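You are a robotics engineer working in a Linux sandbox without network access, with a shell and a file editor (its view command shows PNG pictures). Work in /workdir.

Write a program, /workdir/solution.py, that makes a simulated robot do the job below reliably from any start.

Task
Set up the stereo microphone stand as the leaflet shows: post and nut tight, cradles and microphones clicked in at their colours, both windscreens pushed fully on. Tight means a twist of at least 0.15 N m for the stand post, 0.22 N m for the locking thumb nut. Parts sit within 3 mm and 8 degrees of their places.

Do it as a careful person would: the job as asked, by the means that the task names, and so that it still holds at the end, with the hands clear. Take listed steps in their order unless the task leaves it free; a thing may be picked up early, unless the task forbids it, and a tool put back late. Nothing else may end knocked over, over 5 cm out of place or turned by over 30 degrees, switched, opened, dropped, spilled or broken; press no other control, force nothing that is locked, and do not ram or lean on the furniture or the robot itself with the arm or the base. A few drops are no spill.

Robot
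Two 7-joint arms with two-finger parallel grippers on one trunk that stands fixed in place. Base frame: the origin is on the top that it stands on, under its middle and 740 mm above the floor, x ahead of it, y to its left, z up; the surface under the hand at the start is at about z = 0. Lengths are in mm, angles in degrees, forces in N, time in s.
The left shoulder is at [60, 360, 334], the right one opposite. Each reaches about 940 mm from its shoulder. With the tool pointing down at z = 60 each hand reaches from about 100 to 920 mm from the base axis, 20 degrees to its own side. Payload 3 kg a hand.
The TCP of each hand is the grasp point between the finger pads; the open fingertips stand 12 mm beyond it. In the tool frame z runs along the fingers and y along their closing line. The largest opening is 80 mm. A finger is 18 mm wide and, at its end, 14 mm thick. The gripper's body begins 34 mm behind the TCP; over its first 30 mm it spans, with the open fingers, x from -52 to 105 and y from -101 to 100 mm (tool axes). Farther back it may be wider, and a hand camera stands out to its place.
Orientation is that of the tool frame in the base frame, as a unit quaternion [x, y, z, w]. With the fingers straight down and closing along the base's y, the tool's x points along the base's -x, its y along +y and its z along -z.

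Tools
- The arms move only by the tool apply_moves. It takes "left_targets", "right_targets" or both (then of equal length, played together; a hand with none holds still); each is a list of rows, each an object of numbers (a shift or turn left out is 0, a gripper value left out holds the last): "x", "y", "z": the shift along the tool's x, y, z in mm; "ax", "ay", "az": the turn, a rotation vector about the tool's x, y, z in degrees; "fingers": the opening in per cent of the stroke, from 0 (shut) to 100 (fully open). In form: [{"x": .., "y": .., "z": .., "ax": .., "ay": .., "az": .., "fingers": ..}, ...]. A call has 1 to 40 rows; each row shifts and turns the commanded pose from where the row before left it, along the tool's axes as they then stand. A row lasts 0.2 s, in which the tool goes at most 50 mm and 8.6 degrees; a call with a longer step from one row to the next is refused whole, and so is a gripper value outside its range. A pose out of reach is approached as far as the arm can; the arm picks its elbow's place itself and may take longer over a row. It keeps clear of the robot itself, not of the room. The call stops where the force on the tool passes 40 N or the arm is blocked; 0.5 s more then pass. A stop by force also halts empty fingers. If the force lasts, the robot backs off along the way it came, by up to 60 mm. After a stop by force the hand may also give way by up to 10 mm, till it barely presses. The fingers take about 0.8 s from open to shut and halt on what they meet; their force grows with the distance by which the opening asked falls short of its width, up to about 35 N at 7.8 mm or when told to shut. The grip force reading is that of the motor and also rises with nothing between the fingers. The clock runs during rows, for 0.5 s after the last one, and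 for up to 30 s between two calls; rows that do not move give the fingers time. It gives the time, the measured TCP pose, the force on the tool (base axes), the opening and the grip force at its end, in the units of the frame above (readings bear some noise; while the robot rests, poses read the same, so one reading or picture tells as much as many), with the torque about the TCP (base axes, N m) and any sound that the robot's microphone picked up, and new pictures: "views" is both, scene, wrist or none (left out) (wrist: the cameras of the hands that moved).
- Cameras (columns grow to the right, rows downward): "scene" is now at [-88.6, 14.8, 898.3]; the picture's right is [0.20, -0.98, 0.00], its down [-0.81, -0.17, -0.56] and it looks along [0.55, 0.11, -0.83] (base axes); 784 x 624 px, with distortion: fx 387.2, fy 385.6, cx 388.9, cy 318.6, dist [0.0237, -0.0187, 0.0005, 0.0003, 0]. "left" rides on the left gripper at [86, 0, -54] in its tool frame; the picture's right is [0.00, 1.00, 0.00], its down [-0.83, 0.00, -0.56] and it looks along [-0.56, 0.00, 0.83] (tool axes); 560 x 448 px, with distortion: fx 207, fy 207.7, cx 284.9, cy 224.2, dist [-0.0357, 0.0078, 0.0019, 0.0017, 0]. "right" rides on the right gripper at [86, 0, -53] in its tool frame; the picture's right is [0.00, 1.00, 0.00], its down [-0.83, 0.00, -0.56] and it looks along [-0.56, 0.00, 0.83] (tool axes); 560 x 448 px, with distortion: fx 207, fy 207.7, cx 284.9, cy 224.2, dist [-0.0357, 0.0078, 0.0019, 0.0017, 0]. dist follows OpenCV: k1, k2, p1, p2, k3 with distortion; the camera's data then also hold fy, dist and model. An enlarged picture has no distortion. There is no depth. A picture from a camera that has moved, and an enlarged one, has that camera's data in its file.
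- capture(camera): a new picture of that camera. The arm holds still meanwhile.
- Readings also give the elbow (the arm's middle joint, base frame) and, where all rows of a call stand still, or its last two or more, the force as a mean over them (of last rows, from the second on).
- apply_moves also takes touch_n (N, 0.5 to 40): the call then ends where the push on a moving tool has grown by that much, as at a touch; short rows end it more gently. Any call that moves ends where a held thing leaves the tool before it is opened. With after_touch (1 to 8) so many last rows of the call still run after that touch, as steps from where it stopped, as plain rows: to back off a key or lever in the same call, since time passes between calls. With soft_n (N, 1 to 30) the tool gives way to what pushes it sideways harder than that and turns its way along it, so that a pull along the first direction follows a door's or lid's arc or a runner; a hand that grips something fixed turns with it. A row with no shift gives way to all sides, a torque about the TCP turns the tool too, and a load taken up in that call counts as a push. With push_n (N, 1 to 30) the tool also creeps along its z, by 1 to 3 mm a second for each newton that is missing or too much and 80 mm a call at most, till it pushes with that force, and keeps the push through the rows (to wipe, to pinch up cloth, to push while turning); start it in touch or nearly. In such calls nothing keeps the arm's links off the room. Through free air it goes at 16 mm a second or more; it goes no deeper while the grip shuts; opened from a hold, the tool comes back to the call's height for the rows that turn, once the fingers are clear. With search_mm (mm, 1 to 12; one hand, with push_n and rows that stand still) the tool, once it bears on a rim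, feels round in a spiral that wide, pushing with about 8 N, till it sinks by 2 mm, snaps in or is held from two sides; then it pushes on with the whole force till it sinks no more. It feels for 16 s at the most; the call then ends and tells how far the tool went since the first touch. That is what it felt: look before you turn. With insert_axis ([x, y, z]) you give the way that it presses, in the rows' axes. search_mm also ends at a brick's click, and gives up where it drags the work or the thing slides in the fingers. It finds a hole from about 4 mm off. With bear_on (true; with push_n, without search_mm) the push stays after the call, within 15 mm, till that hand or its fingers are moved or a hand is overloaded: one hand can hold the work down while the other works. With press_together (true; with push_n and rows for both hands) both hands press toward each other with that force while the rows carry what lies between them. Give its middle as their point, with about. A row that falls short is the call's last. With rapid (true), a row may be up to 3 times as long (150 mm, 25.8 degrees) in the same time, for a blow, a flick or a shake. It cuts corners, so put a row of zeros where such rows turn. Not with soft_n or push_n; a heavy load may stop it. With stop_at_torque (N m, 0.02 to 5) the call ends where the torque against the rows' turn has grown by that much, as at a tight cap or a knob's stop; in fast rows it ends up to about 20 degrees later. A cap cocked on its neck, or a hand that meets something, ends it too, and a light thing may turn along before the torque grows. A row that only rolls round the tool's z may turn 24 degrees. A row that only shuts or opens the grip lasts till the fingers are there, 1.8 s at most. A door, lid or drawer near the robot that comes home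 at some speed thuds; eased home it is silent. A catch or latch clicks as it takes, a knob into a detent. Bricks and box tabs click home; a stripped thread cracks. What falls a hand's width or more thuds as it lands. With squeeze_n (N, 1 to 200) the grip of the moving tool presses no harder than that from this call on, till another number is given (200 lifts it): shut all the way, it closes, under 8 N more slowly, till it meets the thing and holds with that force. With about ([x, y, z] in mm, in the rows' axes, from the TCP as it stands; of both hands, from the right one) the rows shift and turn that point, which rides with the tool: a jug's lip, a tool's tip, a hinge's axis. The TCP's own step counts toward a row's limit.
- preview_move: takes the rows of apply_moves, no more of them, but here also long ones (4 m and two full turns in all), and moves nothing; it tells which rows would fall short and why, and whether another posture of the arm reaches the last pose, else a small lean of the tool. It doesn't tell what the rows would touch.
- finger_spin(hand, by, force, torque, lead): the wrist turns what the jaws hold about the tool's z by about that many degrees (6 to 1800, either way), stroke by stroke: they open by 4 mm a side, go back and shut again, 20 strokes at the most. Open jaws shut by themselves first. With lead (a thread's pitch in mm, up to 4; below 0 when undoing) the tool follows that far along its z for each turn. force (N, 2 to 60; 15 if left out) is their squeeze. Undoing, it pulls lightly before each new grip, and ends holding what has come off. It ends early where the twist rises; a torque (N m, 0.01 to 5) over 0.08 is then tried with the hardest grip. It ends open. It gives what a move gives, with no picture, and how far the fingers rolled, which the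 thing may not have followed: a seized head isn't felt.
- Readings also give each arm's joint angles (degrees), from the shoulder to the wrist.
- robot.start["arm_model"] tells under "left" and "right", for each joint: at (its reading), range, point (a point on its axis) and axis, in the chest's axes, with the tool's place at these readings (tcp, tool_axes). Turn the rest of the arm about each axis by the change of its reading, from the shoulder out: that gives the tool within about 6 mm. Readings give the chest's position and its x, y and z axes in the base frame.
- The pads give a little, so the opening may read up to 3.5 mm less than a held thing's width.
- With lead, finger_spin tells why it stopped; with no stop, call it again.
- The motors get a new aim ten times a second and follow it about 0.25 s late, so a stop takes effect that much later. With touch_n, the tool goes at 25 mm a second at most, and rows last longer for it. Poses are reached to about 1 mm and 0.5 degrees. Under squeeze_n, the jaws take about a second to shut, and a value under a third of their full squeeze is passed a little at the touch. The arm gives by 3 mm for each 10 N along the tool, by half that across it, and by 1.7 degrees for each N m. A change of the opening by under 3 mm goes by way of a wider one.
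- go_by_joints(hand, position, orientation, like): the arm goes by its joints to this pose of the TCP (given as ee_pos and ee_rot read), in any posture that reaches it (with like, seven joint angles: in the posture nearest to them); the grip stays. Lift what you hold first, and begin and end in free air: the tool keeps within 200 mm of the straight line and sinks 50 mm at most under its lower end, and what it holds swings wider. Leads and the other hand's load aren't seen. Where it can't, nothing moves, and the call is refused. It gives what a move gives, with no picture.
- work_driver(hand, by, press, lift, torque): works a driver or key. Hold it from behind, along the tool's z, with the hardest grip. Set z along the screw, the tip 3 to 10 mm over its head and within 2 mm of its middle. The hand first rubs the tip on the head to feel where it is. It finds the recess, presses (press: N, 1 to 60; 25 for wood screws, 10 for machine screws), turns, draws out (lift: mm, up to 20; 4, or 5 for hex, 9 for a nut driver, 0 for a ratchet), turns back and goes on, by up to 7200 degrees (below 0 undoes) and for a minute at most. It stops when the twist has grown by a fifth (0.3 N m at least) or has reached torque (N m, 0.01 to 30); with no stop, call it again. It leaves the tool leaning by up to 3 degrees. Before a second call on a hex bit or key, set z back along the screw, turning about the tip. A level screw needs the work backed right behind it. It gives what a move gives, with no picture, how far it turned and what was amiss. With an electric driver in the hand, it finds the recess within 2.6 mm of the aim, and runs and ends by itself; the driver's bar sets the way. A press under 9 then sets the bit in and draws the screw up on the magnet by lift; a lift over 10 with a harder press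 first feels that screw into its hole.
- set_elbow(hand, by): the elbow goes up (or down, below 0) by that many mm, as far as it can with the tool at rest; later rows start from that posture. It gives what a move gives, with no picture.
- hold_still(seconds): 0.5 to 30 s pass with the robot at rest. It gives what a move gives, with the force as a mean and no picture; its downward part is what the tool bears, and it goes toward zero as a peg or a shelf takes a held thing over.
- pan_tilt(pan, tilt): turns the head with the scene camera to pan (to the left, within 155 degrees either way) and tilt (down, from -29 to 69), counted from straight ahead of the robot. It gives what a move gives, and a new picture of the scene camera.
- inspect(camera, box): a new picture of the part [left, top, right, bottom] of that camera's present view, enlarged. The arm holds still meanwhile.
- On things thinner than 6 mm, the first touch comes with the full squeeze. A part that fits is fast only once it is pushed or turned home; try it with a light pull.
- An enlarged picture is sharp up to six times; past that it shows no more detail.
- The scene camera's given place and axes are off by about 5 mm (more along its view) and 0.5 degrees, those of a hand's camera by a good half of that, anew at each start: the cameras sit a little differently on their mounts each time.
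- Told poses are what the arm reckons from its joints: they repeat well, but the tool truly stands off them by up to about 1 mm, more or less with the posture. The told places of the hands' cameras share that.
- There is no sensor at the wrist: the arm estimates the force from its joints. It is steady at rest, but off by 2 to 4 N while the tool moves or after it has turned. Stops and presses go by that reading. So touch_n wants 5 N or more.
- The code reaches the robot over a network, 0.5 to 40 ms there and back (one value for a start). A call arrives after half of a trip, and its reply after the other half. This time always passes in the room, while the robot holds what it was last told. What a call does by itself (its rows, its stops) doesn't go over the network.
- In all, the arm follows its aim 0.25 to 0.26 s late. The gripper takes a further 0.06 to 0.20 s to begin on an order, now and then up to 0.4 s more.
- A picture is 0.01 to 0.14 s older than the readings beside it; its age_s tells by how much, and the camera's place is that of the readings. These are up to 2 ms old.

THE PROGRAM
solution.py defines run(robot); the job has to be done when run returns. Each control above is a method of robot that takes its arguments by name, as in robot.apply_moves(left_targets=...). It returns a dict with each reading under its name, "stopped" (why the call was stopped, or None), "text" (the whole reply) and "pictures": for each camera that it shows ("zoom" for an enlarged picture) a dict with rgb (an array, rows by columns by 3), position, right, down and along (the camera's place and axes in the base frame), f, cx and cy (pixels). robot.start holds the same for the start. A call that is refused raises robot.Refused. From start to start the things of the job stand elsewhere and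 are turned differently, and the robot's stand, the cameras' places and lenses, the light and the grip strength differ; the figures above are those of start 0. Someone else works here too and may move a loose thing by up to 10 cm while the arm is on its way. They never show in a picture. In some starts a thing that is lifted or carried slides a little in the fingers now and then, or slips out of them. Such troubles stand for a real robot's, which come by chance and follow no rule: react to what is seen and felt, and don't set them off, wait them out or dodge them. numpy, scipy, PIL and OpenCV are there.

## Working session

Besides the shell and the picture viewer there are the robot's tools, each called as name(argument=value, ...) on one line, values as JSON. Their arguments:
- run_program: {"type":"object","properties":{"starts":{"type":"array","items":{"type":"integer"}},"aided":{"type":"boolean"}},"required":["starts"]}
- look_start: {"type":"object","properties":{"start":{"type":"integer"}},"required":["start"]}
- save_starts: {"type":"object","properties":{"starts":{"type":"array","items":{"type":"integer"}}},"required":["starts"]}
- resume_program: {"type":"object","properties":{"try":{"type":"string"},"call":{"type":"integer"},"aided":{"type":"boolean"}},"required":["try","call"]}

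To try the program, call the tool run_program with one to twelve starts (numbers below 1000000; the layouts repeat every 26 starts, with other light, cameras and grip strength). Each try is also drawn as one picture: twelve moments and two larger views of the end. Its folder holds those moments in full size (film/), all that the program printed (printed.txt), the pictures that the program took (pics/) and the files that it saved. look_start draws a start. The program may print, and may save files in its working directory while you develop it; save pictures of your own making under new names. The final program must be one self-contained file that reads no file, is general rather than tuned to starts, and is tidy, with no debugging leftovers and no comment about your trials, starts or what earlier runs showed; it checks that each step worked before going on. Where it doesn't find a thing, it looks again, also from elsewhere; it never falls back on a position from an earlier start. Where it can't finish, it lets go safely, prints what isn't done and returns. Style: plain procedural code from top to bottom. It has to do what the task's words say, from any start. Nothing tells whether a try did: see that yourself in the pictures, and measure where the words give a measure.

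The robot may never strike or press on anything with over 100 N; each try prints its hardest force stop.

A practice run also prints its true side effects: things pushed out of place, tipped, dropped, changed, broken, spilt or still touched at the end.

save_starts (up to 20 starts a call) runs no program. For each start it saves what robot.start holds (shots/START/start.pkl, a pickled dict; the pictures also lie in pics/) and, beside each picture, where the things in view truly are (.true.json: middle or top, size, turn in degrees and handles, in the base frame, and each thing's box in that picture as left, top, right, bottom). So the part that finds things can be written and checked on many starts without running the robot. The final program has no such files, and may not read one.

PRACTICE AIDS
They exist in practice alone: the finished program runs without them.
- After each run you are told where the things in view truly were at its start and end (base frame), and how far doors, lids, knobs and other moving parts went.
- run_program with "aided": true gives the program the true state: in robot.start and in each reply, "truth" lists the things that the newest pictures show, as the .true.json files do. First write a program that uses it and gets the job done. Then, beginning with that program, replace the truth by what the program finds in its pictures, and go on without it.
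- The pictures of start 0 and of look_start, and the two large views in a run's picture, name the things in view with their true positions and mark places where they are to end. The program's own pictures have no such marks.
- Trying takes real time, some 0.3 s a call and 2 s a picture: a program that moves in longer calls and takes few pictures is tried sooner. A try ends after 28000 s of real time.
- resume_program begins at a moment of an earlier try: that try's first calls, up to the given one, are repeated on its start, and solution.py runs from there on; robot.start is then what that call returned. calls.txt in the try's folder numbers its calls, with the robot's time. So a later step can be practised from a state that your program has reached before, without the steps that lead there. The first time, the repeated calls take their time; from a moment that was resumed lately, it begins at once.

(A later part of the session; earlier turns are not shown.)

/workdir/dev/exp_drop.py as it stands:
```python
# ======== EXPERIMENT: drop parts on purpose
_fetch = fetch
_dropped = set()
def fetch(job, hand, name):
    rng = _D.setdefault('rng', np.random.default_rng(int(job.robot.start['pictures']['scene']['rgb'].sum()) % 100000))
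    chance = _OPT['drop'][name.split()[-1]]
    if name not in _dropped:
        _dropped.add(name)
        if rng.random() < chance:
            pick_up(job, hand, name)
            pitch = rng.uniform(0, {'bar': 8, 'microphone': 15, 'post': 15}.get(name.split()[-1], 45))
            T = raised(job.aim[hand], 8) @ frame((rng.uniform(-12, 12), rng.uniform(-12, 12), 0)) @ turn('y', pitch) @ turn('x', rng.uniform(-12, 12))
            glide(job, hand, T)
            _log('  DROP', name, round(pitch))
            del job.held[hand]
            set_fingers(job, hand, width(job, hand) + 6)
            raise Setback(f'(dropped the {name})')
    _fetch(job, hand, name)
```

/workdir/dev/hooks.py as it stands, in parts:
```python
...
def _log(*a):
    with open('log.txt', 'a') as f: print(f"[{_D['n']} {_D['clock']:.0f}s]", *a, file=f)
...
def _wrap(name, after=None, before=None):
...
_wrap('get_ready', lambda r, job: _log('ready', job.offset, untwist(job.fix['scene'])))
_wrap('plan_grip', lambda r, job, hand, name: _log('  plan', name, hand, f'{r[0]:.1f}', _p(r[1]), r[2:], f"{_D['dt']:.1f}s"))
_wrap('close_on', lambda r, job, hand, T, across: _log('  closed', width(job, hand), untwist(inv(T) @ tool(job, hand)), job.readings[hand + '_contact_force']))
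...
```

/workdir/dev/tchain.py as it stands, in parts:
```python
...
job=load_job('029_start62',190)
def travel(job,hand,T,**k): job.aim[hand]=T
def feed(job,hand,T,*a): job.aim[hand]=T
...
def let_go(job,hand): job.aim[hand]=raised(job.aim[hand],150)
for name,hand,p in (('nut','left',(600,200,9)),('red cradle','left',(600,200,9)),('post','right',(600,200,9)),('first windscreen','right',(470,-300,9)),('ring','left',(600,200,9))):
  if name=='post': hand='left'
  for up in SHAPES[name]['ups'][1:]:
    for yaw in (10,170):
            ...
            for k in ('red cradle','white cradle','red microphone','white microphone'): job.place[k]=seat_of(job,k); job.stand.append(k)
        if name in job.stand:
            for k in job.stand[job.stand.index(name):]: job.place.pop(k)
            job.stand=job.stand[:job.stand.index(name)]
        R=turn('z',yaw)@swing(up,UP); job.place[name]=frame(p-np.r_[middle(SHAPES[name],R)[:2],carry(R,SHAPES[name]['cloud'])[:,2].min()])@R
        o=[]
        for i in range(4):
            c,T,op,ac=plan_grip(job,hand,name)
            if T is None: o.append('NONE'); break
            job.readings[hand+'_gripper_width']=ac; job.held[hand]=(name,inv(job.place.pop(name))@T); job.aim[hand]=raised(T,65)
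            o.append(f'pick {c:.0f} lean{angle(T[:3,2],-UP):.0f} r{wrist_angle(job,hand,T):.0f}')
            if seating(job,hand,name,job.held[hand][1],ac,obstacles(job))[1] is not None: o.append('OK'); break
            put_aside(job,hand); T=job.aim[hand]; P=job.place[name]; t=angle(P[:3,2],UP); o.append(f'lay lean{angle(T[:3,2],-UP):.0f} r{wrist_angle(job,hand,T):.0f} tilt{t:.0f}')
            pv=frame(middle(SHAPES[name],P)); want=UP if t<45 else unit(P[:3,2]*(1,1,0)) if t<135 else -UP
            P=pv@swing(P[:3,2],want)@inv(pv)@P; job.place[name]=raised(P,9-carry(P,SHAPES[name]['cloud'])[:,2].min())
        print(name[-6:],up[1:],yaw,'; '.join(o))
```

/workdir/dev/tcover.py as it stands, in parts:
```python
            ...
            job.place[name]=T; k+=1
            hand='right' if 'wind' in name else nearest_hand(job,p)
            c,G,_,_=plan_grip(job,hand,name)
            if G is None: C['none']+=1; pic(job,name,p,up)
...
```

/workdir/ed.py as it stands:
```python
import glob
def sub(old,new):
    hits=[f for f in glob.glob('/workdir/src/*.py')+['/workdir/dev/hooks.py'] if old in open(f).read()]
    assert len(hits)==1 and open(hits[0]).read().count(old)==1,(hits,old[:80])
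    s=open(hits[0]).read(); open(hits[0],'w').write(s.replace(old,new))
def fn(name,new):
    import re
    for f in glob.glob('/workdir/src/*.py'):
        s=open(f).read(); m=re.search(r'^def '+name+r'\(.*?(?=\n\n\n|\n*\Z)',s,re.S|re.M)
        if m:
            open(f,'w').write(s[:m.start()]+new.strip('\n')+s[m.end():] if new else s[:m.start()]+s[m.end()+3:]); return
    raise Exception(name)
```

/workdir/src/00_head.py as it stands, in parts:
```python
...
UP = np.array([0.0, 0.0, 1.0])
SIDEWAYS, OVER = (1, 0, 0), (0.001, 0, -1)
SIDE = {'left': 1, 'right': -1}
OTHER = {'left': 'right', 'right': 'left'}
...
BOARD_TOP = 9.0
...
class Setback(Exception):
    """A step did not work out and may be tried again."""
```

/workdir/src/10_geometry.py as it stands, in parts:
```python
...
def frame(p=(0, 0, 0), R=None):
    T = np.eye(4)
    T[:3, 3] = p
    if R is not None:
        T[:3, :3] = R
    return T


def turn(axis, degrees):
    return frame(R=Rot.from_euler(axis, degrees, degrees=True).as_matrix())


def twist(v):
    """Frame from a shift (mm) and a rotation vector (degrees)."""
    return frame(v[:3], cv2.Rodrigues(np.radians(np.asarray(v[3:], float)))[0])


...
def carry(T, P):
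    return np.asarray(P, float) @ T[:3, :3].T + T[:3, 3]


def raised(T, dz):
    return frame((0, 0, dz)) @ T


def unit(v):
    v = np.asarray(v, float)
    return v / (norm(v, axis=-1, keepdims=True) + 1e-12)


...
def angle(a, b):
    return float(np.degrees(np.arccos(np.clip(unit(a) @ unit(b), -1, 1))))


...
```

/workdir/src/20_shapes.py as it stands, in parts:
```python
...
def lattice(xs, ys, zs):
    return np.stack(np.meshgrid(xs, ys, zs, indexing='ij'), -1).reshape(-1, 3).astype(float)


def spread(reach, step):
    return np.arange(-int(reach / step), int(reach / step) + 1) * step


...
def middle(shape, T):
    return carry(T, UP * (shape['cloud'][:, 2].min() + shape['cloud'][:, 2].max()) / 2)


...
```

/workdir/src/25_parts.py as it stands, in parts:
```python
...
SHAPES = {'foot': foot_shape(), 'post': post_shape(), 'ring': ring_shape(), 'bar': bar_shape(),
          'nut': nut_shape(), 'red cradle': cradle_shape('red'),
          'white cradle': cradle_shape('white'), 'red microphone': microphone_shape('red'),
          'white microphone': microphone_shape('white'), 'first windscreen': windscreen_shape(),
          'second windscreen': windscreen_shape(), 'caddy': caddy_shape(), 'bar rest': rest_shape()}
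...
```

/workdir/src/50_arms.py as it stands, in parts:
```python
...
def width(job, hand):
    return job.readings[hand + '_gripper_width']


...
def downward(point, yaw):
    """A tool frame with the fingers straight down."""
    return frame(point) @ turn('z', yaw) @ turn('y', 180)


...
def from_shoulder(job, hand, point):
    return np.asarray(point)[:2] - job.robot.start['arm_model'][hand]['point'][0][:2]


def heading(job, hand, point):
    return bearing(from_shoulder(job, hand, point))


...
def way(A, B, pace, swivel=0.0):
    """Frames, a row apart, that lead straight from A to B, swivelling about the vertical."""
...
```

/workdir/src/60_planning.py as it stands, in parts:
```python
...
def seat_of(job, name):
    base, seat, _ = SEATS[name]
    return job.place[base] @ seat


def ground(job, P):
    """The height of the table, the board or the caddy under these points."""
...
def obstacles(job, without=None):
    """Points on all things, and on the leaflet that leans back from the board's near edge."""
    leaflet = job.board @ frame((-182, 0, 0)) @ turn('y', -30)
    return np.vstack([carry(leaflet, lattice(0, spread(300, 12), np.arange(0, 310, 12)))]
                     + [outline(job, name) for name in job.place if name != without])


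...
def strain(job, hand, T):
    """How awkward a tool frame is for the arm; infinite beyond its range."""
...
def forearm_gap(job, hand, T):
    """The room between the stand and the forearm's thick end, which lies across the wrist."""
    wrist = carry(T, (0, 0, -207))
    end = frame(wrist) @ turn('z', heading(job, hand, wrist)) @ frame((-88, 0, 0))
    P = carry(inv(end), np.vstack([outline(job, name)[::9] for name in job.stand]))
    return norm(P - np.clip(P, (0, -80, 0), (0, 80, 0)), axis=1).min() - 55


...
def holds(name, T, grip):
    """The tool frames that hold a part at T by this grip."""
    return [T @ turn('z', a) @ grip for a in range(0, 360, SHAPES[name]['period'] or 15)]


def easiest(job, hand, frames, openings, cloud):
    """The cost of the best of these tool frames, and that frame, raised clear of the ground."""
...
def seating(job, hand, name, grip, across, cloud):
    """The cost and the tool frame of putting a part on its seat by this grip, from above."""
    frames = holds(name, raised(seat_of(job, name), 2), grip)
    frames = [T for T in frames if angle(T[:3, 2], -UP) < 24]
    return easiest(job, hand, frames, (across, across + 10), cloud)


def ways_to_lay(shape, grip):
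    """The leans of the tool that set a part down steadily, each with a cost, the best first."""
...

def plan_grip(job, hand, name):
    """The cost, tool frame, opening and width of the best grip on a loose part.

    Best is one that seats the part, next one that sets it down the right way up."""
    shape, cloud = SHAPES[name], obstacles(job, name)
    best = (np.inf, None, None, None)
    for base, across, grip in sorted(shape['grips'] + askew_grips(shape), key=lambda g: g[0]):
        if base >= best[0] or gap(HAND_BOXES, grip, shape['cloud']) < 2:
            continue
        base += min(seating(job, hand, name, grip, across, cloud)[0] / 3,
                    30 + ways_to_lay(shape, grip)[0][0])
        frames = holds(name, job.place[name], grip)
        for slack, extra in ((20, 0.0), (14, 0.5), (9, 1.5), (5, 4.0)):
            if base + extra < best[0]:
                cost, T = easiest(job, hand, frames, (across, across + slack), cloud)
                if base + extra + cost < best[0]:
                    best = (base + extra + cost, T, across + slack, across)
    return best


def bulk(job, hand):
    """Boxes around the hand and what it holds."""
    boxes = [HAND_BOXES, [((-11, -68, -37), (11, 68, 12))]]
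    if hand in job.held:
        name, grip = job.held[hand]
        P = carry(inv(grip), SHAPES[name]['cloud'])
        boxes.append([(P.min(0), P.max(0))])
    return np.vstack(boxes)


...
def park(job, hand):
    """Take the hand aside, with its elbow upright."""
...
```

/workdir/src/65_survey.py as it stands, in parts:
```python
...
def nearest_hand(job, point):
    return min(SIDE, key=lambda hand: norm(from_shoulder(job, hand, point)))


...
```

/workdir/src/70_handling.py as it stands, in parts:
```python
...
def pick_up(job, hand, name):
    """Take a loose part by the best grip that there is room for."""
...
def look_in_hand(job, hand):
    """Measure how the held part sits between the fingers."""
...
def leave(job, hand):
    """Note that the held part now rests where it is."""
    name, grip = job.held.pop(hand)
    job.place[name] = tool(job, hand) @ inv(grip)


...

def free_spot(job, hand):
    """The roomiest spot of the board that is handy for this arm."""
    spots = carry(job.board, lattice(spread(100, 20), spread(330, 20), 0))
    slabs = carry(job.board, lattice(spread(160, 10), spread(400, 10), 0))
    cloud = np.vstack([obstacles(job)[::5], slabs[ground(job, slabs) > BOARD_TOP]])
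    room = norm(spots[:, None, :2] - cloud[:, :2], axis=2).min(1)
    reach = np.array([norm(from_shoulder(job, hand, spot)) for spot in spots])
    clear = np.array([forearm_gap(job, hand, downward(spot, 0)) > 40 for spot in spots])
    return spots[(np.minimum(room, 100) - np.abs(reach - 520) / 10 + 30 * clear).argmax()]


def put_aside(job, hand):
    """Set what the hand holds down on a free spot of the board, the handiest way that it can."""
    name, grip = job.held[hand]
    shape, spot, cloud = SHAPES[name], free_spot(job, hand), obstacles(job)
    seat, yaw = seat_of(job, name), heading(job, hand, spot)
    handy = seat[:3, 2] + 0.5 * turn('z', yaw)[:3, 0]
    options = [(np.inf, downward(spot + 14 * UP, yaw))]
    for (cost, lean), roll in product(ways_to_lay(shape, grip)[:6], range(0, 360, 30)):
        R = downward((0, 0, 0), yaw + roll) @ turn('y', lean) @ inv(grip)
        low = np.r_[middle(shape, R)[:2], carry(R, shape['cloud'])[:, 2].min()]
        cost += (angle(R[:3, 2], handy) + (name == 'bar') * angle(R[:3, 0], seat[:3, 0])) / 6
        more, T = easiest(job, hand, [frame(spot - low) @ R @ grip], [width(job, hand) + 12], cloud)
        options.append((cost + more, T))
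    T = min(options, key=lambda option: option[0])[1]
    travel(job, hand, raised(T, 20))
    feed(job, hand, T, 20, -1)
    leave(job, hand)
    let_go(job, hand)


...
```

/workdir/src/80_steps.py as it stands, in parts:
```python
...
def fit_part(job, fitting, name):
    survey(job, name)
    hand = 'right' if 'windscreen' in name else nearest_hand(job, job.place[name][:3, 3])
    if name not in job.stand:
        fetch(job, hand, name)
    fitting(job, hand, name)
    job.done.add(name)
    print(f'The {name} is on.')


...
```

```bash
cd /workdir; cat > /tmp/e6.py <<'E'
from ed import *
fn('free_spot','''def free_spots(job, hand, radius):
    """Up to six spots of the board with room for a part of this radius, each with a cost."""
    spots = carry(job.board, lattice(spread(100, 20), spread(360, 20), 0))
    slabs = carry(job.board, lattice(spread(175, 10), spread(410, 10), 0))
    cloud = np.vstack([obstacles(job), slabs[ground(job, slabs) != BOARD_TOP]])
    room = KDTree(cloud[:, :2]).query(spots[:, :2])[0] - radius
    costs = 300 / np.clip(room, 1, 80) + [
        norm(from_shoulder(job, hand, spot)) / 30 + 30 * (forearm_gap(job, hand, T) < 40)
        + strain(job, hand, T) for spot in spots for T in [downward(spot, heading(job, hand, spot))]]
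    best = []
    while len(best) < 6 and np.isfinite(costs.min()):
        best.append((costs.min(), spots[costs.argmin()]))
        costs[norm(spots - best[-1][1], axis=1) < 70] = np.inf
    return best


def resting_on(shape, R, spot):
    """The frame of a part with the axes R that touches the ground at this spot."""
    return frame(spot - np.r_[middle(shape, R)[:2], carry(R, shape['cloud'])[:, 2].min()]) @ R


def steadied(shape, R):
    """The axes that a part takes on when it is let go with the axes R."""
    tilt = angle(R[:3, 2], UP)
    tip = min((angle(up, UP) - tilt for up in shape['ups']), key=abs)
    return twist(np.r_[0, 0, 0, tip * unit(np.cross(UP, R[:3, 2]))]) @ R


def layings(job, hand, spot):
    """The three best ways to set the held part down on a spot: cost, tool frame, part's frame."""
    name, grip = job.held[hand]
    shape, cloud = SHAPES[name], obstacles(job)
    seat, yaw = seat_of(job, name), heading(job, hand, spot)
    handy = seat[:3, 2] + 0.5 * turn('z', yaw)[:3, 0]
    options = []
    for roll in range(0, 360, 30):
        for cost, lean in ways_to_lay(shape, grip)[:6]:
            R = downward((0, 0, 0), yaw + roll) @ turn('y', lean) @ inv(grip)
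            cost += (angle(R[:3, 2], handy) + (name == 'bar') * angle(R[:3, 0], seat[:3, 0])) / 6
            more, T = easiest(job, hand, [resting_on(shape, R, spot) @ grip],
                              [width(job, hand) + 12], cloud)
            if T is not None:
                options.append((cost + more, T, resting_on(shape, steadied(shape, R), spot)))
                break
    return sorted(options, key=lambda option: option[0])[:3]''')
fn('put_aside','''def put_aside(job, hand):
    """Set what the hand holds down on the board, where and how it is best taken up again."""
    name = job.held[hand][0]
    spots = free_spots(job, hand, np.ptp(SHAPES[name]['cloud'], axis=0).max() / 2)
    options = [(np.inf, downward(spots[0][1] + 14 * UP, heading(job, hand, spots[0][1])))]
    for cost, spot in spots:
        for more, T, place in layings(job, hand, spot):
            options.append((cost + more + best_hand(job, name, place)[0], T))
    T = min(options, key=lambda option: option[0])[1]
    travel(job, hand, raised(T, 20))
    feed(job, hand, T, 20, -1)
    leave(job, hand)
    let_go(job, hand)''')
fn('fetch','''def fetch(job, name):
    """Pick a part up, ready to be seated; one that lies badly is first set down a better way.

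    Gives the hand that holds it."""
    for _ in range(4):
        _, hand = best_hand(job, name, job.place[name])
        park(job, OTHER[hand])
        pick_up(job, hand, name)
        grip = job.held[hand][1]
        if seating(job, hand, name, grip, width(job, hand), obstacles(job))[1] is not None:
            return hand
        look_in_hand(job, hand)
        put_aside(job, hand)
    raise Setback(f'the {name} cannot be taken the right way round')''')
sub('''def plan_grip(job, hand, name):
    """The cost, tool frame, opening and width of the best grip on a loose part.''','''def plan_grip(job, hand, name, place):
    """The cost, tool frame, opening and width of the best grip on a loose part at this place.''')
sub("        frames = holds(name, job.place[name], grip)","        frames = holds(name, place, grip)")
sub("plan_grip(job, hand, name)\n","plan_grip(job, hand, name, job.place[name])\n")
sub('''def bulk(''','''def best_hand(job, name, place):
    """The cost of taking a loose part from this place, and the hand that does it best."""
    return min((min(plan_grip(job, hand, name, place)[0], 500)
                + norm(from_shoulder(job, hand, place[:3, 3])) / 10, hand)
               for hand in (['right'] if 'windscreen' in name else SIDE))


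def bulk(''')
sub('''    hand = 'right' if 'windscreen' in name else nearest_hand(job, job.place[name][:3, 3])
    if name not in job.stand:
        fetch(job, hand, name)
''','''    if name in job.stand:
        hand = 'right' if 'windscreen' in name else nearest_hand(job, job.place[name][:3, 3])
    else:
        hand = fetch(job, name)
''')
sub("_wrap('plan_grip', lambda r, job, hand, name: _log(","_wrap('plan_grip', lambda r, job, hand, name, place: _tb.extract_stack()[-3].name == 'pick_up' and _log(")
s=open('dev/exp_drop.py').read()
s=s.replace("def fetch(job, hand, name)","def fetch(job, name)").replace("            pick_up(","            hand = best_hand(job, name, job.place[name])[1]\n            pick_up(").replace("    _fetch(job, hand, name)","    return _fetch(job, name)")
open('dev/exp_drop.py','w').write(s)
s=open('dev/tchain.py').read()
s=s.replace("            c,T,op,ac=plan_grip(job,hand,name)","            hand=best_hand(job,name,job.place[name])[1]; c,T,op,ac=plan_grip(job,hand,name,job.place[name])")
s=s.replace("f'pick {c:.0f}","f'pick {hand[0]} {c:.0f}").replace("o.append(f'lay lean","o.append(f'lay {T[0,3]:.0f},{T[1,3]:.0f} lean").replace("('post','right',(600,200,9))","('post','right',(440,-190,14))").replace("        o=[]\n","        o=[]; t0=time.process_time()\n").replace("'; '.join(o))","'; '.join(o),round(time.process_time()-t0))").replace("('ring','left',(600,200,9))","('red microphone','right',(600,200,9))").replace("['ups'][1:]:","['ups'][1:] or [SIDEWAYS]:")
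open('dev/tchain.py','w').write(s)
s=open('dev/tcover.py').read()
s=s.replace("hand='right' if 'wind' in name else nearest_hand(job,p)","hand=best_hand(job,name,T)[1]").replace("plan_grip(job,hand,name)","plan_grip(job,hand,name,T)")
open('dev/tcover.py','w').write(s)
E
PYTHONPATH=/workdir python3 /tmp/e6.py; export OMP_NUM_THREADS=1; python3 dev/tcover.py > /tmp/a.txt & python3 dev/tchain.py; wait; cat /tmp/a.txt
```

```text
nut (0, 0) 10 pick l 62 lean0 r27; lay 572,214 lean0 r-180 tilt90; pick l 38 lean52 r0; lay 415,419 lean35 r-90 tilt3; pick l 1 lean0 r-15; OK 19
nut (0, 0) 170 pick l 38 lean52 r6; lay 415,419 lean35 r-90 tilt3; pick l 1 lean0 r-15; OK 8
nut (0, -1) 10 pick l 68 lean52 r-4; lay 562,217 lean30 r0 tilt98; pick l 38 lean52 r0; lay 415,419 lean35 r-90 tilt3; pick l 1 lean0 r-15; OK 24
nut (0, -1) 170 pick l 68 lean52 r7; lay 562,217 lean30 r0 tilt98; pick l 38 lean52 r0; lay 415,419 lean35 r-90 tilt3; pick l 1 lean0 r-15; OK 24
cradle (0, 0) 10 pick l 56 lean0 r26; lay 511,295 lean20 r-120 tilt70; pick l 57 lean0 r-120; lay 511,295 lean20 r-120 tilt70; pick l 57 lean0 r-120; lay 511,295 lean20 r-120 tilt70; pick l 57 lean0 r-120; lay 511,295 lean20 r-120 tilt70 39
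cradle (0, 0) 170 pick l 40 lean52 r6; lay 414,416 lean30 r60 tilt8; pick l 0 lean0 r-30; OK 10
cradle (1, 0) 10 pick l 56 lean0 r-63; lay 515,293 lean20 r-30 tilt70; pick l 36 lean45 r-29; lay 415,419 lean40 r-90 tilt5; pick l 1 lean0 r-90; OK 20
cradle (1, 0) 170 pick l 56 lean0 r-84; lay 516,298 lean20 r-150 tilt70; pick l 40 lean45 r29; lay 415,419 lean40 r-90 tilt5; pick l 1 lean0 r-90; OK 17
cradle (0.94, 0.34) 10 pick l 42 lean25 r-63; lay 415,418 lean40 r-90 tilt5; pick l 1 lean0 r-90; OK 7
cradle (0.94, 0.34) 170 pick l 33 lean25 r-84; lay 416,419 lean40 r-150 tilt5; pick l 1 lean0 r30; OK 8
cradle (0, -1) 10 pick l 67 lean52 r27; lay 509,298 lean25 r-30 tilt103; pick l 40 lean52 r-30; lay 414,416 lean30 r60 tilt8; pick l 0 lean0 r-30; OK 22
cradle (0, -1) 170 pick l 67 lean52 r7; lay 509,298 lean25 r-30 tilt103; pick l 40 lean52 r-30; lay 414,416 lean30 r60 tilt8; pick l 0 lean0 r-30; OK 22
post (0, 0) 10 NONE 6
post (0, 0) 170 NONE 7
screen [0. 1.] 10 pick r 36 lean52 r-17; lay 398,-286 lean40 r-91 tilt92; pick r 1 lean0 r-90; OK 2
screen [0. 1.] 170 pick r 35 lean52 r48; lay 398,-286 lean40 r-91 tilt92; pick r 1 lean0 r-90; OK 2
screen (0, -1) 10 pick r 36 lean52 r-17; lay 396,-281 lean30 r0 tilt98; pick r 3 lean0 r-180; OK 2
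screen (0, -1) 170 pick r 36 lean52 r48; lay 396,-281 lean30 r0 tilt98; pick r 3 lean0 r-180; OK 2
ophone (0, 0) 10 pick l 6 lean0 r25; OK 2
ophone (0, 0) 170 pick l 5 lean0 r6; OK 1
bar {'plain': 18, 'yaw': 7, 'shift': 1, 'none': 1, 'yawroll': 2, 'roll': 1} [] 5
red cradle {'none': 3, 'plain': 25, 'shift': 1, 'roll': 1} [] 22
nut {'plain': 30} [] 19
ring {'plain': 30} [] 35
red microphone {'plain': 30} [] 159
first windscreen {'plain': 29, 'yaw': 1} [] 7
post {'shift': 1, 'none': 8, 'plain': 20, 'yaw': 1} [] 51
```

```bash
cd /workdir && wc -l src/*.py && cat mk.sh && cat src/00_head.py src/10_geometry.py src/20_shapes.py src/25_parts.py
```

```text
   30 src/00_head.py
   77 src/10_geometry.py
  120 src/20_shapes.py
  220 src/25_parts.py
  120 src/30_fitting.py
  141 src/40_finding.py
  131 src/50_arms.py
   46 src/55_cameras.py
  189 src/60_planning.py
  212 src/65_survey.py
  316 src/70_handling.py
  333 src/80_steps.py
 1935 total
#!/bin/bash
cd /workdir
if [ "$1" = final ]; then cat src/*.py > solution.py; else cat src/*.py dev/hooks.py $1 > solution.py; fi
python3 -c "import solution" && wc -l solution.py
"""Sets up the stereo microphone stand in the leaflet's order.

Lengths are in mm, angles in degrees, and a frame is a 4 x 4 matrix. Parts are found by
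their colours and measured by fitting their edges to enlarged pictures.
"""
import re
from itertools import product
from types import SimpleNamespace

import cv2
import numpy as np
from numpy.linalg import inv, norm
from scipy.spatial import ConvexHull, KDTree
from scipy.spatial.transform import Rotation as Rot

UP = np.array([0.0, 0.0, 1.0])
SIDEWAYS, OVER = (1, 0, 0), (0.001, 0, -1)
SIDE = {'left': 1, 'right': -1}
OTHER = {'left': 'right', 'right': 'left'}
STROKE = 80.0
BOARD_TOP = 9.0
REST_HEIGHT = 12.0
SURE = 0.55
IN_PLACE = 2.5


class Setback(Exception):
    """A step did not work out and may be tried again."""


# ---------------------------------------------------------------- geometry

def frame(p=(0, 0, 0), R=None):
    T = np.eye(4)
    T[:3, 3] = p
    if R is not None:
        T[:3, :3] = R
    return T


def turn(axis, degrees):
    return frame(R=Rot.from_euler(axis, degrees, degrees=True).as_matrix())


def twist(v):
    """Frame from a shift (mm) and a rotation vector (degrees)."""
    return frame(v[:3], cv2.Rodrigues(np.radians(np.asarray(v[3:], float)))[0])


def untwist(T):
    return np.r_[T[:3, 3], Rot.from_matrix(T[:3, :3]).as_rotvec(degrees=True)]


def carry(T, P):
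    return np.asarray(P, float) @ T[:3, :3].T + T[:3, 3]


def raised(T, dz):
    return frame((0, 0, dz)) @ T


def unit(v):
    v = np.asarray(v, float)
    return v / (norm(v, axis=-1, keepdims=True) + 1e-12)


def wrap(a, period=360.0):
    return (a + period / 2) % period - period / 2


def bearing(v):
    return float(np.degrees(np.arctan2(v[1], v[0])))


def angle(a, b):
    return float(np.degrees(np.arccos(np.clip(unit(a) @ unit(b), -1, 1))))


def swing(a, b):
    """The least rotation that takes direction a to direction b."""
    return twist(np.r_[0, 0, 0, unit(np.cross(a, b)) * angle(a, b)])


def project(view, P, C=None):
    """Pixels of base frame points; C overrides the camera's frame."""
    C = view['C'] if C is None else C
    q = (np.asarray(P, float) - C[:3, 3]) @ C[:3, :3]
    depth = np.maximum(q[..., 2], 1.0)
    x, y = q[..., 0] / depth, q[..., 1] / depth
    if view['dist'] is not None:
        k1, k2, p1, p2, k3 = view['dist']
        r2 = np.minimum(x * x + y * y, 3.2)
        g = 1 + r2 * (k1 + r2 * (k2 + r2 * k3))
        x, y = (x * g + 2 * p1 * x * y + p2 * (r2 + 2 * x * x),
                y * g + 2 * p2 * x * y + p1 * (r2 + 2 * y * y))
    return np.stack([view['cx'] + view['f'] * x, view['cy'] + view['fy'] * y], -1)


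def sight(view, pixels, z):
    """Where the lines of sight through these pixels meet the level z."""
    K = np.array([[view['f'], 0, view['cx']], [0, view['fy'], view['cy']], [0, 0, 1]])
    n = cv2.undistortPoints(np.asarray(pixels, float).reshape(-1, 1, 2), K, view['dist'])[:, 0]
    d = np.c_[n, np.ones(len(n))] @ view['C'][:3, :3].T
    eye = view['C'][:3, 3]
    return eye + d * ((z - eye[2]) / np.minimum(d[:, 2:], -1e-3))


# ------------------------------------------------------------------ shapes
# A shape lists edge points with their directions, round flanks (whose outline depends on
# the view), convex solids, points spread over these solids, and coloured patches of skin.

def new_shape(**facts):
    return dict(points=np.zeros((0, 3)), along=np.zeros((0, 3)), cloud=np.zeros((0, 3)),
                flanks=[], solids=[], skin=[], **facts)


def add_edge(shape, points, along):
    shape['points'] = np.vstack([shape['points'], points])
    shape['along'] = np.vstack([shape['along'], np.broadcast_to(along, np.shape(points))])


def add_line(shape, a, b, n):
    a, b = np.array(a, float), np.array(b, float)
    add_edge(shape, a + np.linspace(0.1, 0.9, n)[:, None] * (b - a), unit(b - a))


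def add_rectangle(shape, x, y, z, n):
    for s in (-1, 1):
        add_line(shape, (s * x, -y, z), (s * x, y, z), n)
        add_line(shape, (-x, s * y, z), (x, s * y, z), n)


def circle(r, z, n):
    a = (np.arange(n) + 0.5) * 2 * np.pi / n
    return np.c_[r * np.cos(a), r * np.sin(a), np.full(n, float(z))]


def circles(n, *profile):
    return np.vstack([circle(r, z, n) for r, z in profile])


def add_circles(shape, n, *profile):
    for r, z in profile:
        add_edge(shape, circle(r, z, n), np.cross(UP, circle(1, 0, n)))


def lattice(xs, ys, zs):
    return np.stack(np.meshgrid(xs, ys, zs, indexing='ij'), -1).reshape(-1, 3).astype(float)


def spread(reach, step):
    return np.arange(-int(reach / step), int(reach / step) + 1) * step


def add_solid(shape, corners):
    hull = ConvexHull(corners)
    shape['solids'].append(np.unique(hull.equations.round(5), axis=0))
    mix = np.array([(i, j, 24 - i - j) for i in range(25) for j in range(25 - i)]) / 24
    points = np.vstack([corners, (mix @ corners[hull.simplices]).reshape(-1, 3)])
    first = np.unique((points / 4).round() @ (1, 1e3, 1e6), return_index=True)[1]
    shape['cloud'] = np.vstack([shape['cloud'], points[first]])


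def add_cylinder(shape, r, z0, z1, n):
    shape['flanks'].append((r, z0, z1, n))
    add_solid(shape, circles(20, (r, z0), (r, z1)))


def add_box(shape, xs, ys, zs, spacing):
    corners = lattice(xs, ys, zs)
    add_solid(shape, corners)
    for i, bit in product(range(8), (1, 2, 4)):
        if not i & bit:
            a, b = corners[i], corners[i | bit]
            add_line(shape, a, b, int(norm(b - a) / spacing) + 2)


def middle(shape, T):
    return carry(T, UP * (shape['cloud'][:, 2].min() + shape['cloud'][:, 2].max()) / 2)


def hidden(solids, P, eye, grow=-0.12):
    """Which points have one of the solids between them and the eye."""
    out = np.zeros(len(P), bool)
    for faces in solids:
        room = grow - faces[:, 3] - P @ faces[:, :3].T
        rate = (eye - P) @ faces[:, :3].T
        t = room / np.where(np.abs(rate) < 1e-9, 1e-9, rate)
        enter = np.where(rate < 0, t, 0).max(1)
        leave = np.where(rate >= 0, t, 1).min(1)
        out |= np.maximum(enter, 0) < np.minimum(leave, 1)
    return out


def inside(view, pixels, margin=4):
    rows, cols = view['rgb'].shape[:2]
    return ((pixels > margin) & (pixels < (cols - 1 - margin, rows - 1 - margin))).all(-1)


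def visible(view, shape, T, P, C):
    """Which of the shape's points are in the picture and behind nothing that is known."""
    placed = carry(T, P)
    seen = inside(view, project(view, placed, C))
    seen[seen] = ~hidden(shape['solids'], P[seen], carry(inv(T), C[:3, 3]))
    for screen, back in view['screens']:
        if screen is not shape:
            seen[seen] = ~hidden(screen['solids'], carry(back, placed[seen]),
                                 carry(back, C[:3, 3]), 0.3)
    return seen


def edges_seen(view, shape, T, C):
    """Edge points and directions, in the shape's frame, that the view shows."""
    eye = carry(inv(T), C[:3, 3])
    P, D = [shape['points']], [shape['along']]
    for r, z0, z1, n in shape['flanks']:
        if norm(eye[:2]) > 1.5 * r:
            for side in (-1, 1):
                a = np.arctan2(eye[1], eye[0]) + side * np.arccos(r / norm(eye[:2]))
                z = z0 + np.linspace(0.1, 0.9, n) * (z1 - z0)
                P.append(lattice(r * np.cos(a), r * np.sin(a), z))
                D.append(np.tile(UP, (n, 1)))
    P, D = np.vstack(P), np.vstack(D)
    keep = visible(view, shape, T, P, C) & (np.abs((unit(P - eye) * D).sum(1)) < 0.97)
    return P[keep], D[keep]


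# --------------------------------------------------------------- the parts
# Each has its own axis along z. It looks the same after a turn by `period` about that
# axis, and `ups` are its directions that can point up when it lies loose, likeliest first.
# A grip is a cost, the width between the fingers and the tool's frame in the part's frame.

def grips(across, z, pitches, cost=0.0, spin=0):
    return [(cost, across, frame(UP * z) @ turn('z', spin) @ turn('y', 180 + pitch))
            for pitch in pitches]


def righting_grips(across, upper, waist, lower, spin=0):
    """Grips for a fallen part: to stand it up, to turn it as it lies, and to get it off its head."""
    return (grips(across, upper, [-38], 2, spin) + grips(across, waist, (-90, 90), 2, spin)
            + grips(across, waist, (-115, -65, 65, 115), 40, spin)
            + grips(across, lower, (-128, 180), 2, spin))


def askew_grips(shape):
    """Grips for a tight spot: they come in askew, and the part turns true as the fingers shut."""
    return [(cost + 120 + abs(yaw) + abs(roll), across + abs(yaw) / 2.5 + abs(roll) / 5,
             G @ turn('z', yaw) @ turn('x', roll) @ frame(abs(roll) / 4 * UP))
            for cost, across, G in shape['grips']
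            for yaw, roll in product((-25, 0, 25), (-14, 0, 14)) if yaw or roll]


def add_telltale(shape, waist, *radii):
    """Mark the circles on its lower end that tell a part from itself turned over at its waist."""
    shape['over'] = frame(2 * waist * UP) @ turn('x', 180)
    shape['telltale'] = new_shape()
    add_circles(shape['telltale'], 48, *[(r, 0) for r in radii])


def foot_shape():
    s = new_shape(period=0, ups=[UP])
    add_circles(s, 48, (4, 42), (5, 30.6), (13, 30), (13, 24), (69.8, 9.8), (69.8, 2))
    add_solid(s, circles(20, (4, 42), (4, 38)))
    add_cylinder(s, 5, 30.6, 40.5, 10)
    add_cylinder(s, 13, 24, 30, 6)
    add_solid(s, circles(32, (69.8, 0), (69.8, 10), (13, 24)))
    s['skin'] = [('dark', circles(12, (62, 12.5), (35, 19)))]
    return s


def post_shape():
    s = new_shape(period=0, ups=[UP, SIDEWAYS])
    add_circles(s, 48, (4, 114), (11.5, 89.8), (11.5, 0.1))
    add_solid(s, circles(20, (4, 114), (4, 110)))
    add_cylinder(s, 5, 90, 111.8, 16)
    add_cylinder(s, 11.55, 0, 89.8, 40)
    s['skin'] = [('metal', circles(8, (2, 114), (8.5, 90), (12, 60), (12, 30)))]
    s['grips'] = grips(23, 84, [0]) + grips(23, 78, [40], 2) + righting_grips(23, 79, 50, 9)
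    return s


def ring_shape():
    s = new_shape(period=0, ups=[UP, SIDEWAYS])
    add_circles(s, 48, (16, 9), (16, 0), (5.4, 9), (5.4, 0))
    add_cylinder(s, 16, 0, 9, 6)
    s['skin'] = [('blue', circles(12, (9, 9), (13, 9), (16, 4.5), (11, 0)))]
    s['grips'] = (grips(32, 14, [0]) + grips(32, 15, (-30, -15, 15, 30, 45), 2)
                  + righting_grips(32, 12, 4.5, -4))
    return s


def bar_shape():
    s = new_shape(period=360, ups=[UP])
    add_box(s, (-100, 100), (-14, 14), (0, 8), 3)
    add_circles(s, 32, (5.7, 8))
    for end in (-1, 1):
        add_box(s, (end * 70.15, end * 79.85), (-4.85, 4.85), (8, 20), 1.5)
        for x in (40, 56):
            add_line(s, (end * x, -14, 8), (end * x, 14, 8), 12)
    s['skin'] = [('red', lattice((45, 51), (-8, 0, 8), 8)),
                 ('white', lattice((-45, -51), (-8, 0, 8), 8))]
    s['grips'] = [(cost, across, frame((x, 0, 0)) @ G) for x in (0, -25, 25) for spin in (0, 180)
                  for cost, across, G in grips(28, 13.5, [0], abs(x) * 4, spin)]
    return s


def nut_shape():
    s = new_shape(period=0, ups=[UP, SIDEWAYS, OVER])
    add_circles(s, 48, (16, 16), (16, 5), (5.3, 16))
    add_cylinder(s, 16, 5, 16, 6)
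    add_solid(s, circles(20, (7.5, 0), (7.5, 5)))
    add_telltale(s, 10.5, 6.15, 7.5)
    s['skin'] = [('metal', circles(12, (9, 16), (13, 16), (16, 10.5), (13, 5)))]
    s['grips'] = (grips(31.5, 15, [0]) + grips(31.5, 17, (-30, 30, 45), 4)
                  + righting_grips(31.5, 15, 10.5, 0.5))
    return s


def cradle_shape(colour):
    s = new_shape(period=180, ups=[UP, SIDEWAYS, (0, 1, 0), (0, 0.94, 0.34), OVER])
    add_box(s, (-10.9, 10.9), (-10.9, 10.9), (0, 14.2), 3)
    add_solid(s, lattice((-13.5, 13.5), (-16, 16), (14.2, 22.2)))
    add_rectangle(s, 13.5, 16, 14.2, 10)
    for side in (-1, 1):
        add_solid(s, lattice((side * 12, side * 13.5), (-16, 16), (22.2, 38)))
        add_line(s, (side * 13.5, -16, 38), (side * 13.5, 16, 38), 14)
        add_line(s, (-5, side * 16, 22.2), (5, side * 16, 22.2), 6)
        for y in (-16, 16):
            add_line(s, (side * 13.5, y, 14.2), (side * 13.5, y, 38), 10)
    s['skin'] = [(colour, np.vstack([lattice((-13.5, 13.5), (-11, 0, 11), (19, 33)),
                                     lattice((-7, 7), (-11, 0, 11), (14.2, 22.3)),
                                     lattice((-8, 0, 8), (-16, 16), 18)]))]
    s['grips'] = (grips(27, 28, spread(45, 15), spin=90) + righting_grips(27, 28, 24, 22, spin=90)
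                  + grips(32, 23, (0, 40), 4) + righting_grips(32, 21, 18, 15))
    return s


def microphone_shape(colour):
    s = new_shape(period=0, ups=[SIDEWAYS])
    add_circles(s, 40, *[(10, z) for z in (-60, -52, -30, 45.5, 64)])
    add_cylinder(s, 10, -60, 64, 60)
    s['skin'] = [(colour, circles(12, (10, -46), (10, -36))),
                 ('grey', circles(12, (10, 51), (10, 58)))]
    s['grips'] = [(cost, across, G @ frame((0, 0, -3)))
                  for z in (-52, -47, -40, -34, -29, -14, 0, 14, 29, 34, 40, 47, 52)
                  for cost, across, G in grips(20, z, (-105, -90, -75, 75, 90, 105), abs(z) / 8)]
    return s


def windscreen_shape():
    s = new_shape(period=0, ups=[SIDEWAYS, UP, OVER])
    add_circles(s, 48, (17.9, 0), (12.3, 0), (16.9, 43.8))
    add_cylinder(s, 17.9, 0, 38, 24)
    add_solid(s, circles(20, (18, 38), (16.9, 43.8), (8, 48)))
    add_telltale(s, 22, 12.3)
    s['skin'] = [('dark', circles(12, (15, 0), (18, 6), (18, 21), (18, 36), (7, 48)))]
    s['grips'] = [(cost, across, G @ frame((0, 0, -5)))
                  for cost, across, G in grips(36, 26, (-128, -90, 52, 75, 90, 130))]
    return s


def caddy_shape():
    s = new_shape(period=360, ups=[UP])
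    add_rectangle(s, 129.5, 99.5, 5, 60)
    for x, y in product((25, 85), (-4, -64)):
        add_box(s, (x - 5, x + 5), (y - 13.5, y + 13.5), (5, 12), 5)
        for wall in (y - 12.5, y + 12.5):
            add_solid(s, lattice((x - 5, x + 5), (wall - 1.5, wall + 1.5), (12, 19)))
    add_solid(s, circles(12, (5, 5), (5, 17)) + (-90, 60, 0))
    s['skin'] = [('wood', lattice((-122, 122), (-92, -30, 30, 92), 5))]
    return s


def rest_shape():
    s = new_shape(period=180, ups=[UP])
    add_box(s, (-44, 44), (-9, 9), (0, 3), 5)
    for end in (-1, 1):
        add_box(s, (end * 44, end * 56), (-25, 25), (0, REST_HEIGHT), 3)
    s['skin'] = [('wood', lattice((-50, 50), (-20, 20), REST_HEIGHT))]
    return s


SHAPES = {'foot': foot_shape(), 'post': post_shape(), 'ring': ring_shape(), 'bar': bar_shape(),
          'nut': nut_shape(), 'red cradle': cradle_shape('red'),
          'white cradle': cradle_shape('white'), 'red microphone': microphone_shape('red'),
          'white microphone': microphone_shape('white'), 'first windscreen': windscreen_shape(),
          'second windscreen': windscreen_shape(), 'caddy': caddy_shape(), 'bar rest': rest_shape()}
HOLDERS = {'caddy', 'bar rest'}

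# For each part: what it sits on, its frame there, and how far it slides on to get there.
IN_CRADLE = frame((0, -0.7, 32.5), [[0, -1, 0], [0, 0, -1], [1, 0, 0]])
SEATS = {'post': ('foot', frame(UP * 30), 12), 'ring': ('post', frame(UP * 90), 24),
         'bar': ('post', frame(UP * 99), 15), 'nut': ('post', frame(UP * 107), 7),
         'red cradle': ('bar', frame((75, 0, 9)), 11),
         'white cradle': ('bar', frame((-75, 0, 9)), 11),
         'red microphone': ('red cradle', IN_CRADLE, 13),
         'white microphone': ('white cradle', IN_CRADLE, 13),
         'first windscreen': ('red microphone', frame(UP * 32), 32),
         'second windscreen': ('white microphone', frame(UP * 32), 32)}

# How far each part of the stand is likely to be shifted and turned from where it is expected.
FREEDOM = {'foot': (3, 3, 0.3, 0, 0, 0), 'post': (3, 3, 2, 0, 0, 0), 'ring': (2, 2, 2, 0, 0, 0),
           'bar': (3, 3, 1, 0.1, 0.1, 3), 'nut': (3, 3, 2, 0, 0, 0),
           'cradle': (3, 3, 1, 0.2, 0.2, 3), 'microphone': (3, 3, 1, 0.9, 0.9, 3),
           'windscreen': (5, 5, 1, 0.9, 0.9, 2)}

# For each thread: the twist that counts as tight (N m), and its length. The pitch is common.
THREADS = {'post': (0.15, 4.8), 'nut': (0.22, 6.2)}
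PITCH = 1.5


def fingers_shape(opening):
    """The fingers' edges in the tool's frame."""
    s = new_shape()
    for side in (-1, 1):
        for a, b, n in (((-8.8, 0.5, -5.6), (-8.8, 7.5, -5.6), 10),
                        ((8.8, 0.5, -5.6), (8.8, 7.5, -5.6), 10),
                        ((-8.8, 8.49, -5.6), (8.8, 8.49, -5.6), 16),
                        ((8.8, 9.45, -6), (8.8, 9.45, 8), 16),
                        ((8.8, 14.31, -6), (8.8, 14.31, 8), 16),
                        ((-8.8, -0.08, -5.6), (-4.5, -0.08, -5.6), 6),
                        ((-9, 11.33, -10), (-10.2, 17.87, -20), 14),
                        ((9, 10.56, -10), (10.2, 15.94, -20), 14),
                        ((9, 18.31, -10), (10.2, 23.41, -20), 14)):
            add_line(s, *(np.array([a, b]) + (0, opening / 2, 0)) * (1, side, 1), n)
    return s


def finger_boxes(opening):
    """The room that the fingers need as they come in, as pairs of corners in the tool's frame."""
    boxes = np.array([((-9, 0, -37), (9, 14.5, 12)), ((-9.5, 8, -37), (9.5, 20, -8)),
                      ((-10, 9, -37), (10, 22.5, -13)),
                      ((-11, 10, -37), (11, 27.5, -18))]) + (0, opening / 2, 0)
    return np.sort(np.vstack([boxes, boxes * (1, -1, 1)]), axis=1)


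# The same for the gripper's body, its back, its camera and the wrist.
HAND_BOXES = np.array([((-22, -102, -200), (22, 102, -34)), ((-32, -102, -200), (32, 102, -60)),
                       ((-53, -20, -150), (0, 20, -48)), ((0, -25, -150), (108, 25, -50)),
                       ((-48, -48, -280), (48, 48, -105))], float)


def shape_of(boxes):
    return dict(solids=[np.c_[np.vstack([-np.eye(3), np.eye(3)]), np.r_[low, -high]]
                        for low, high in boxes])
```

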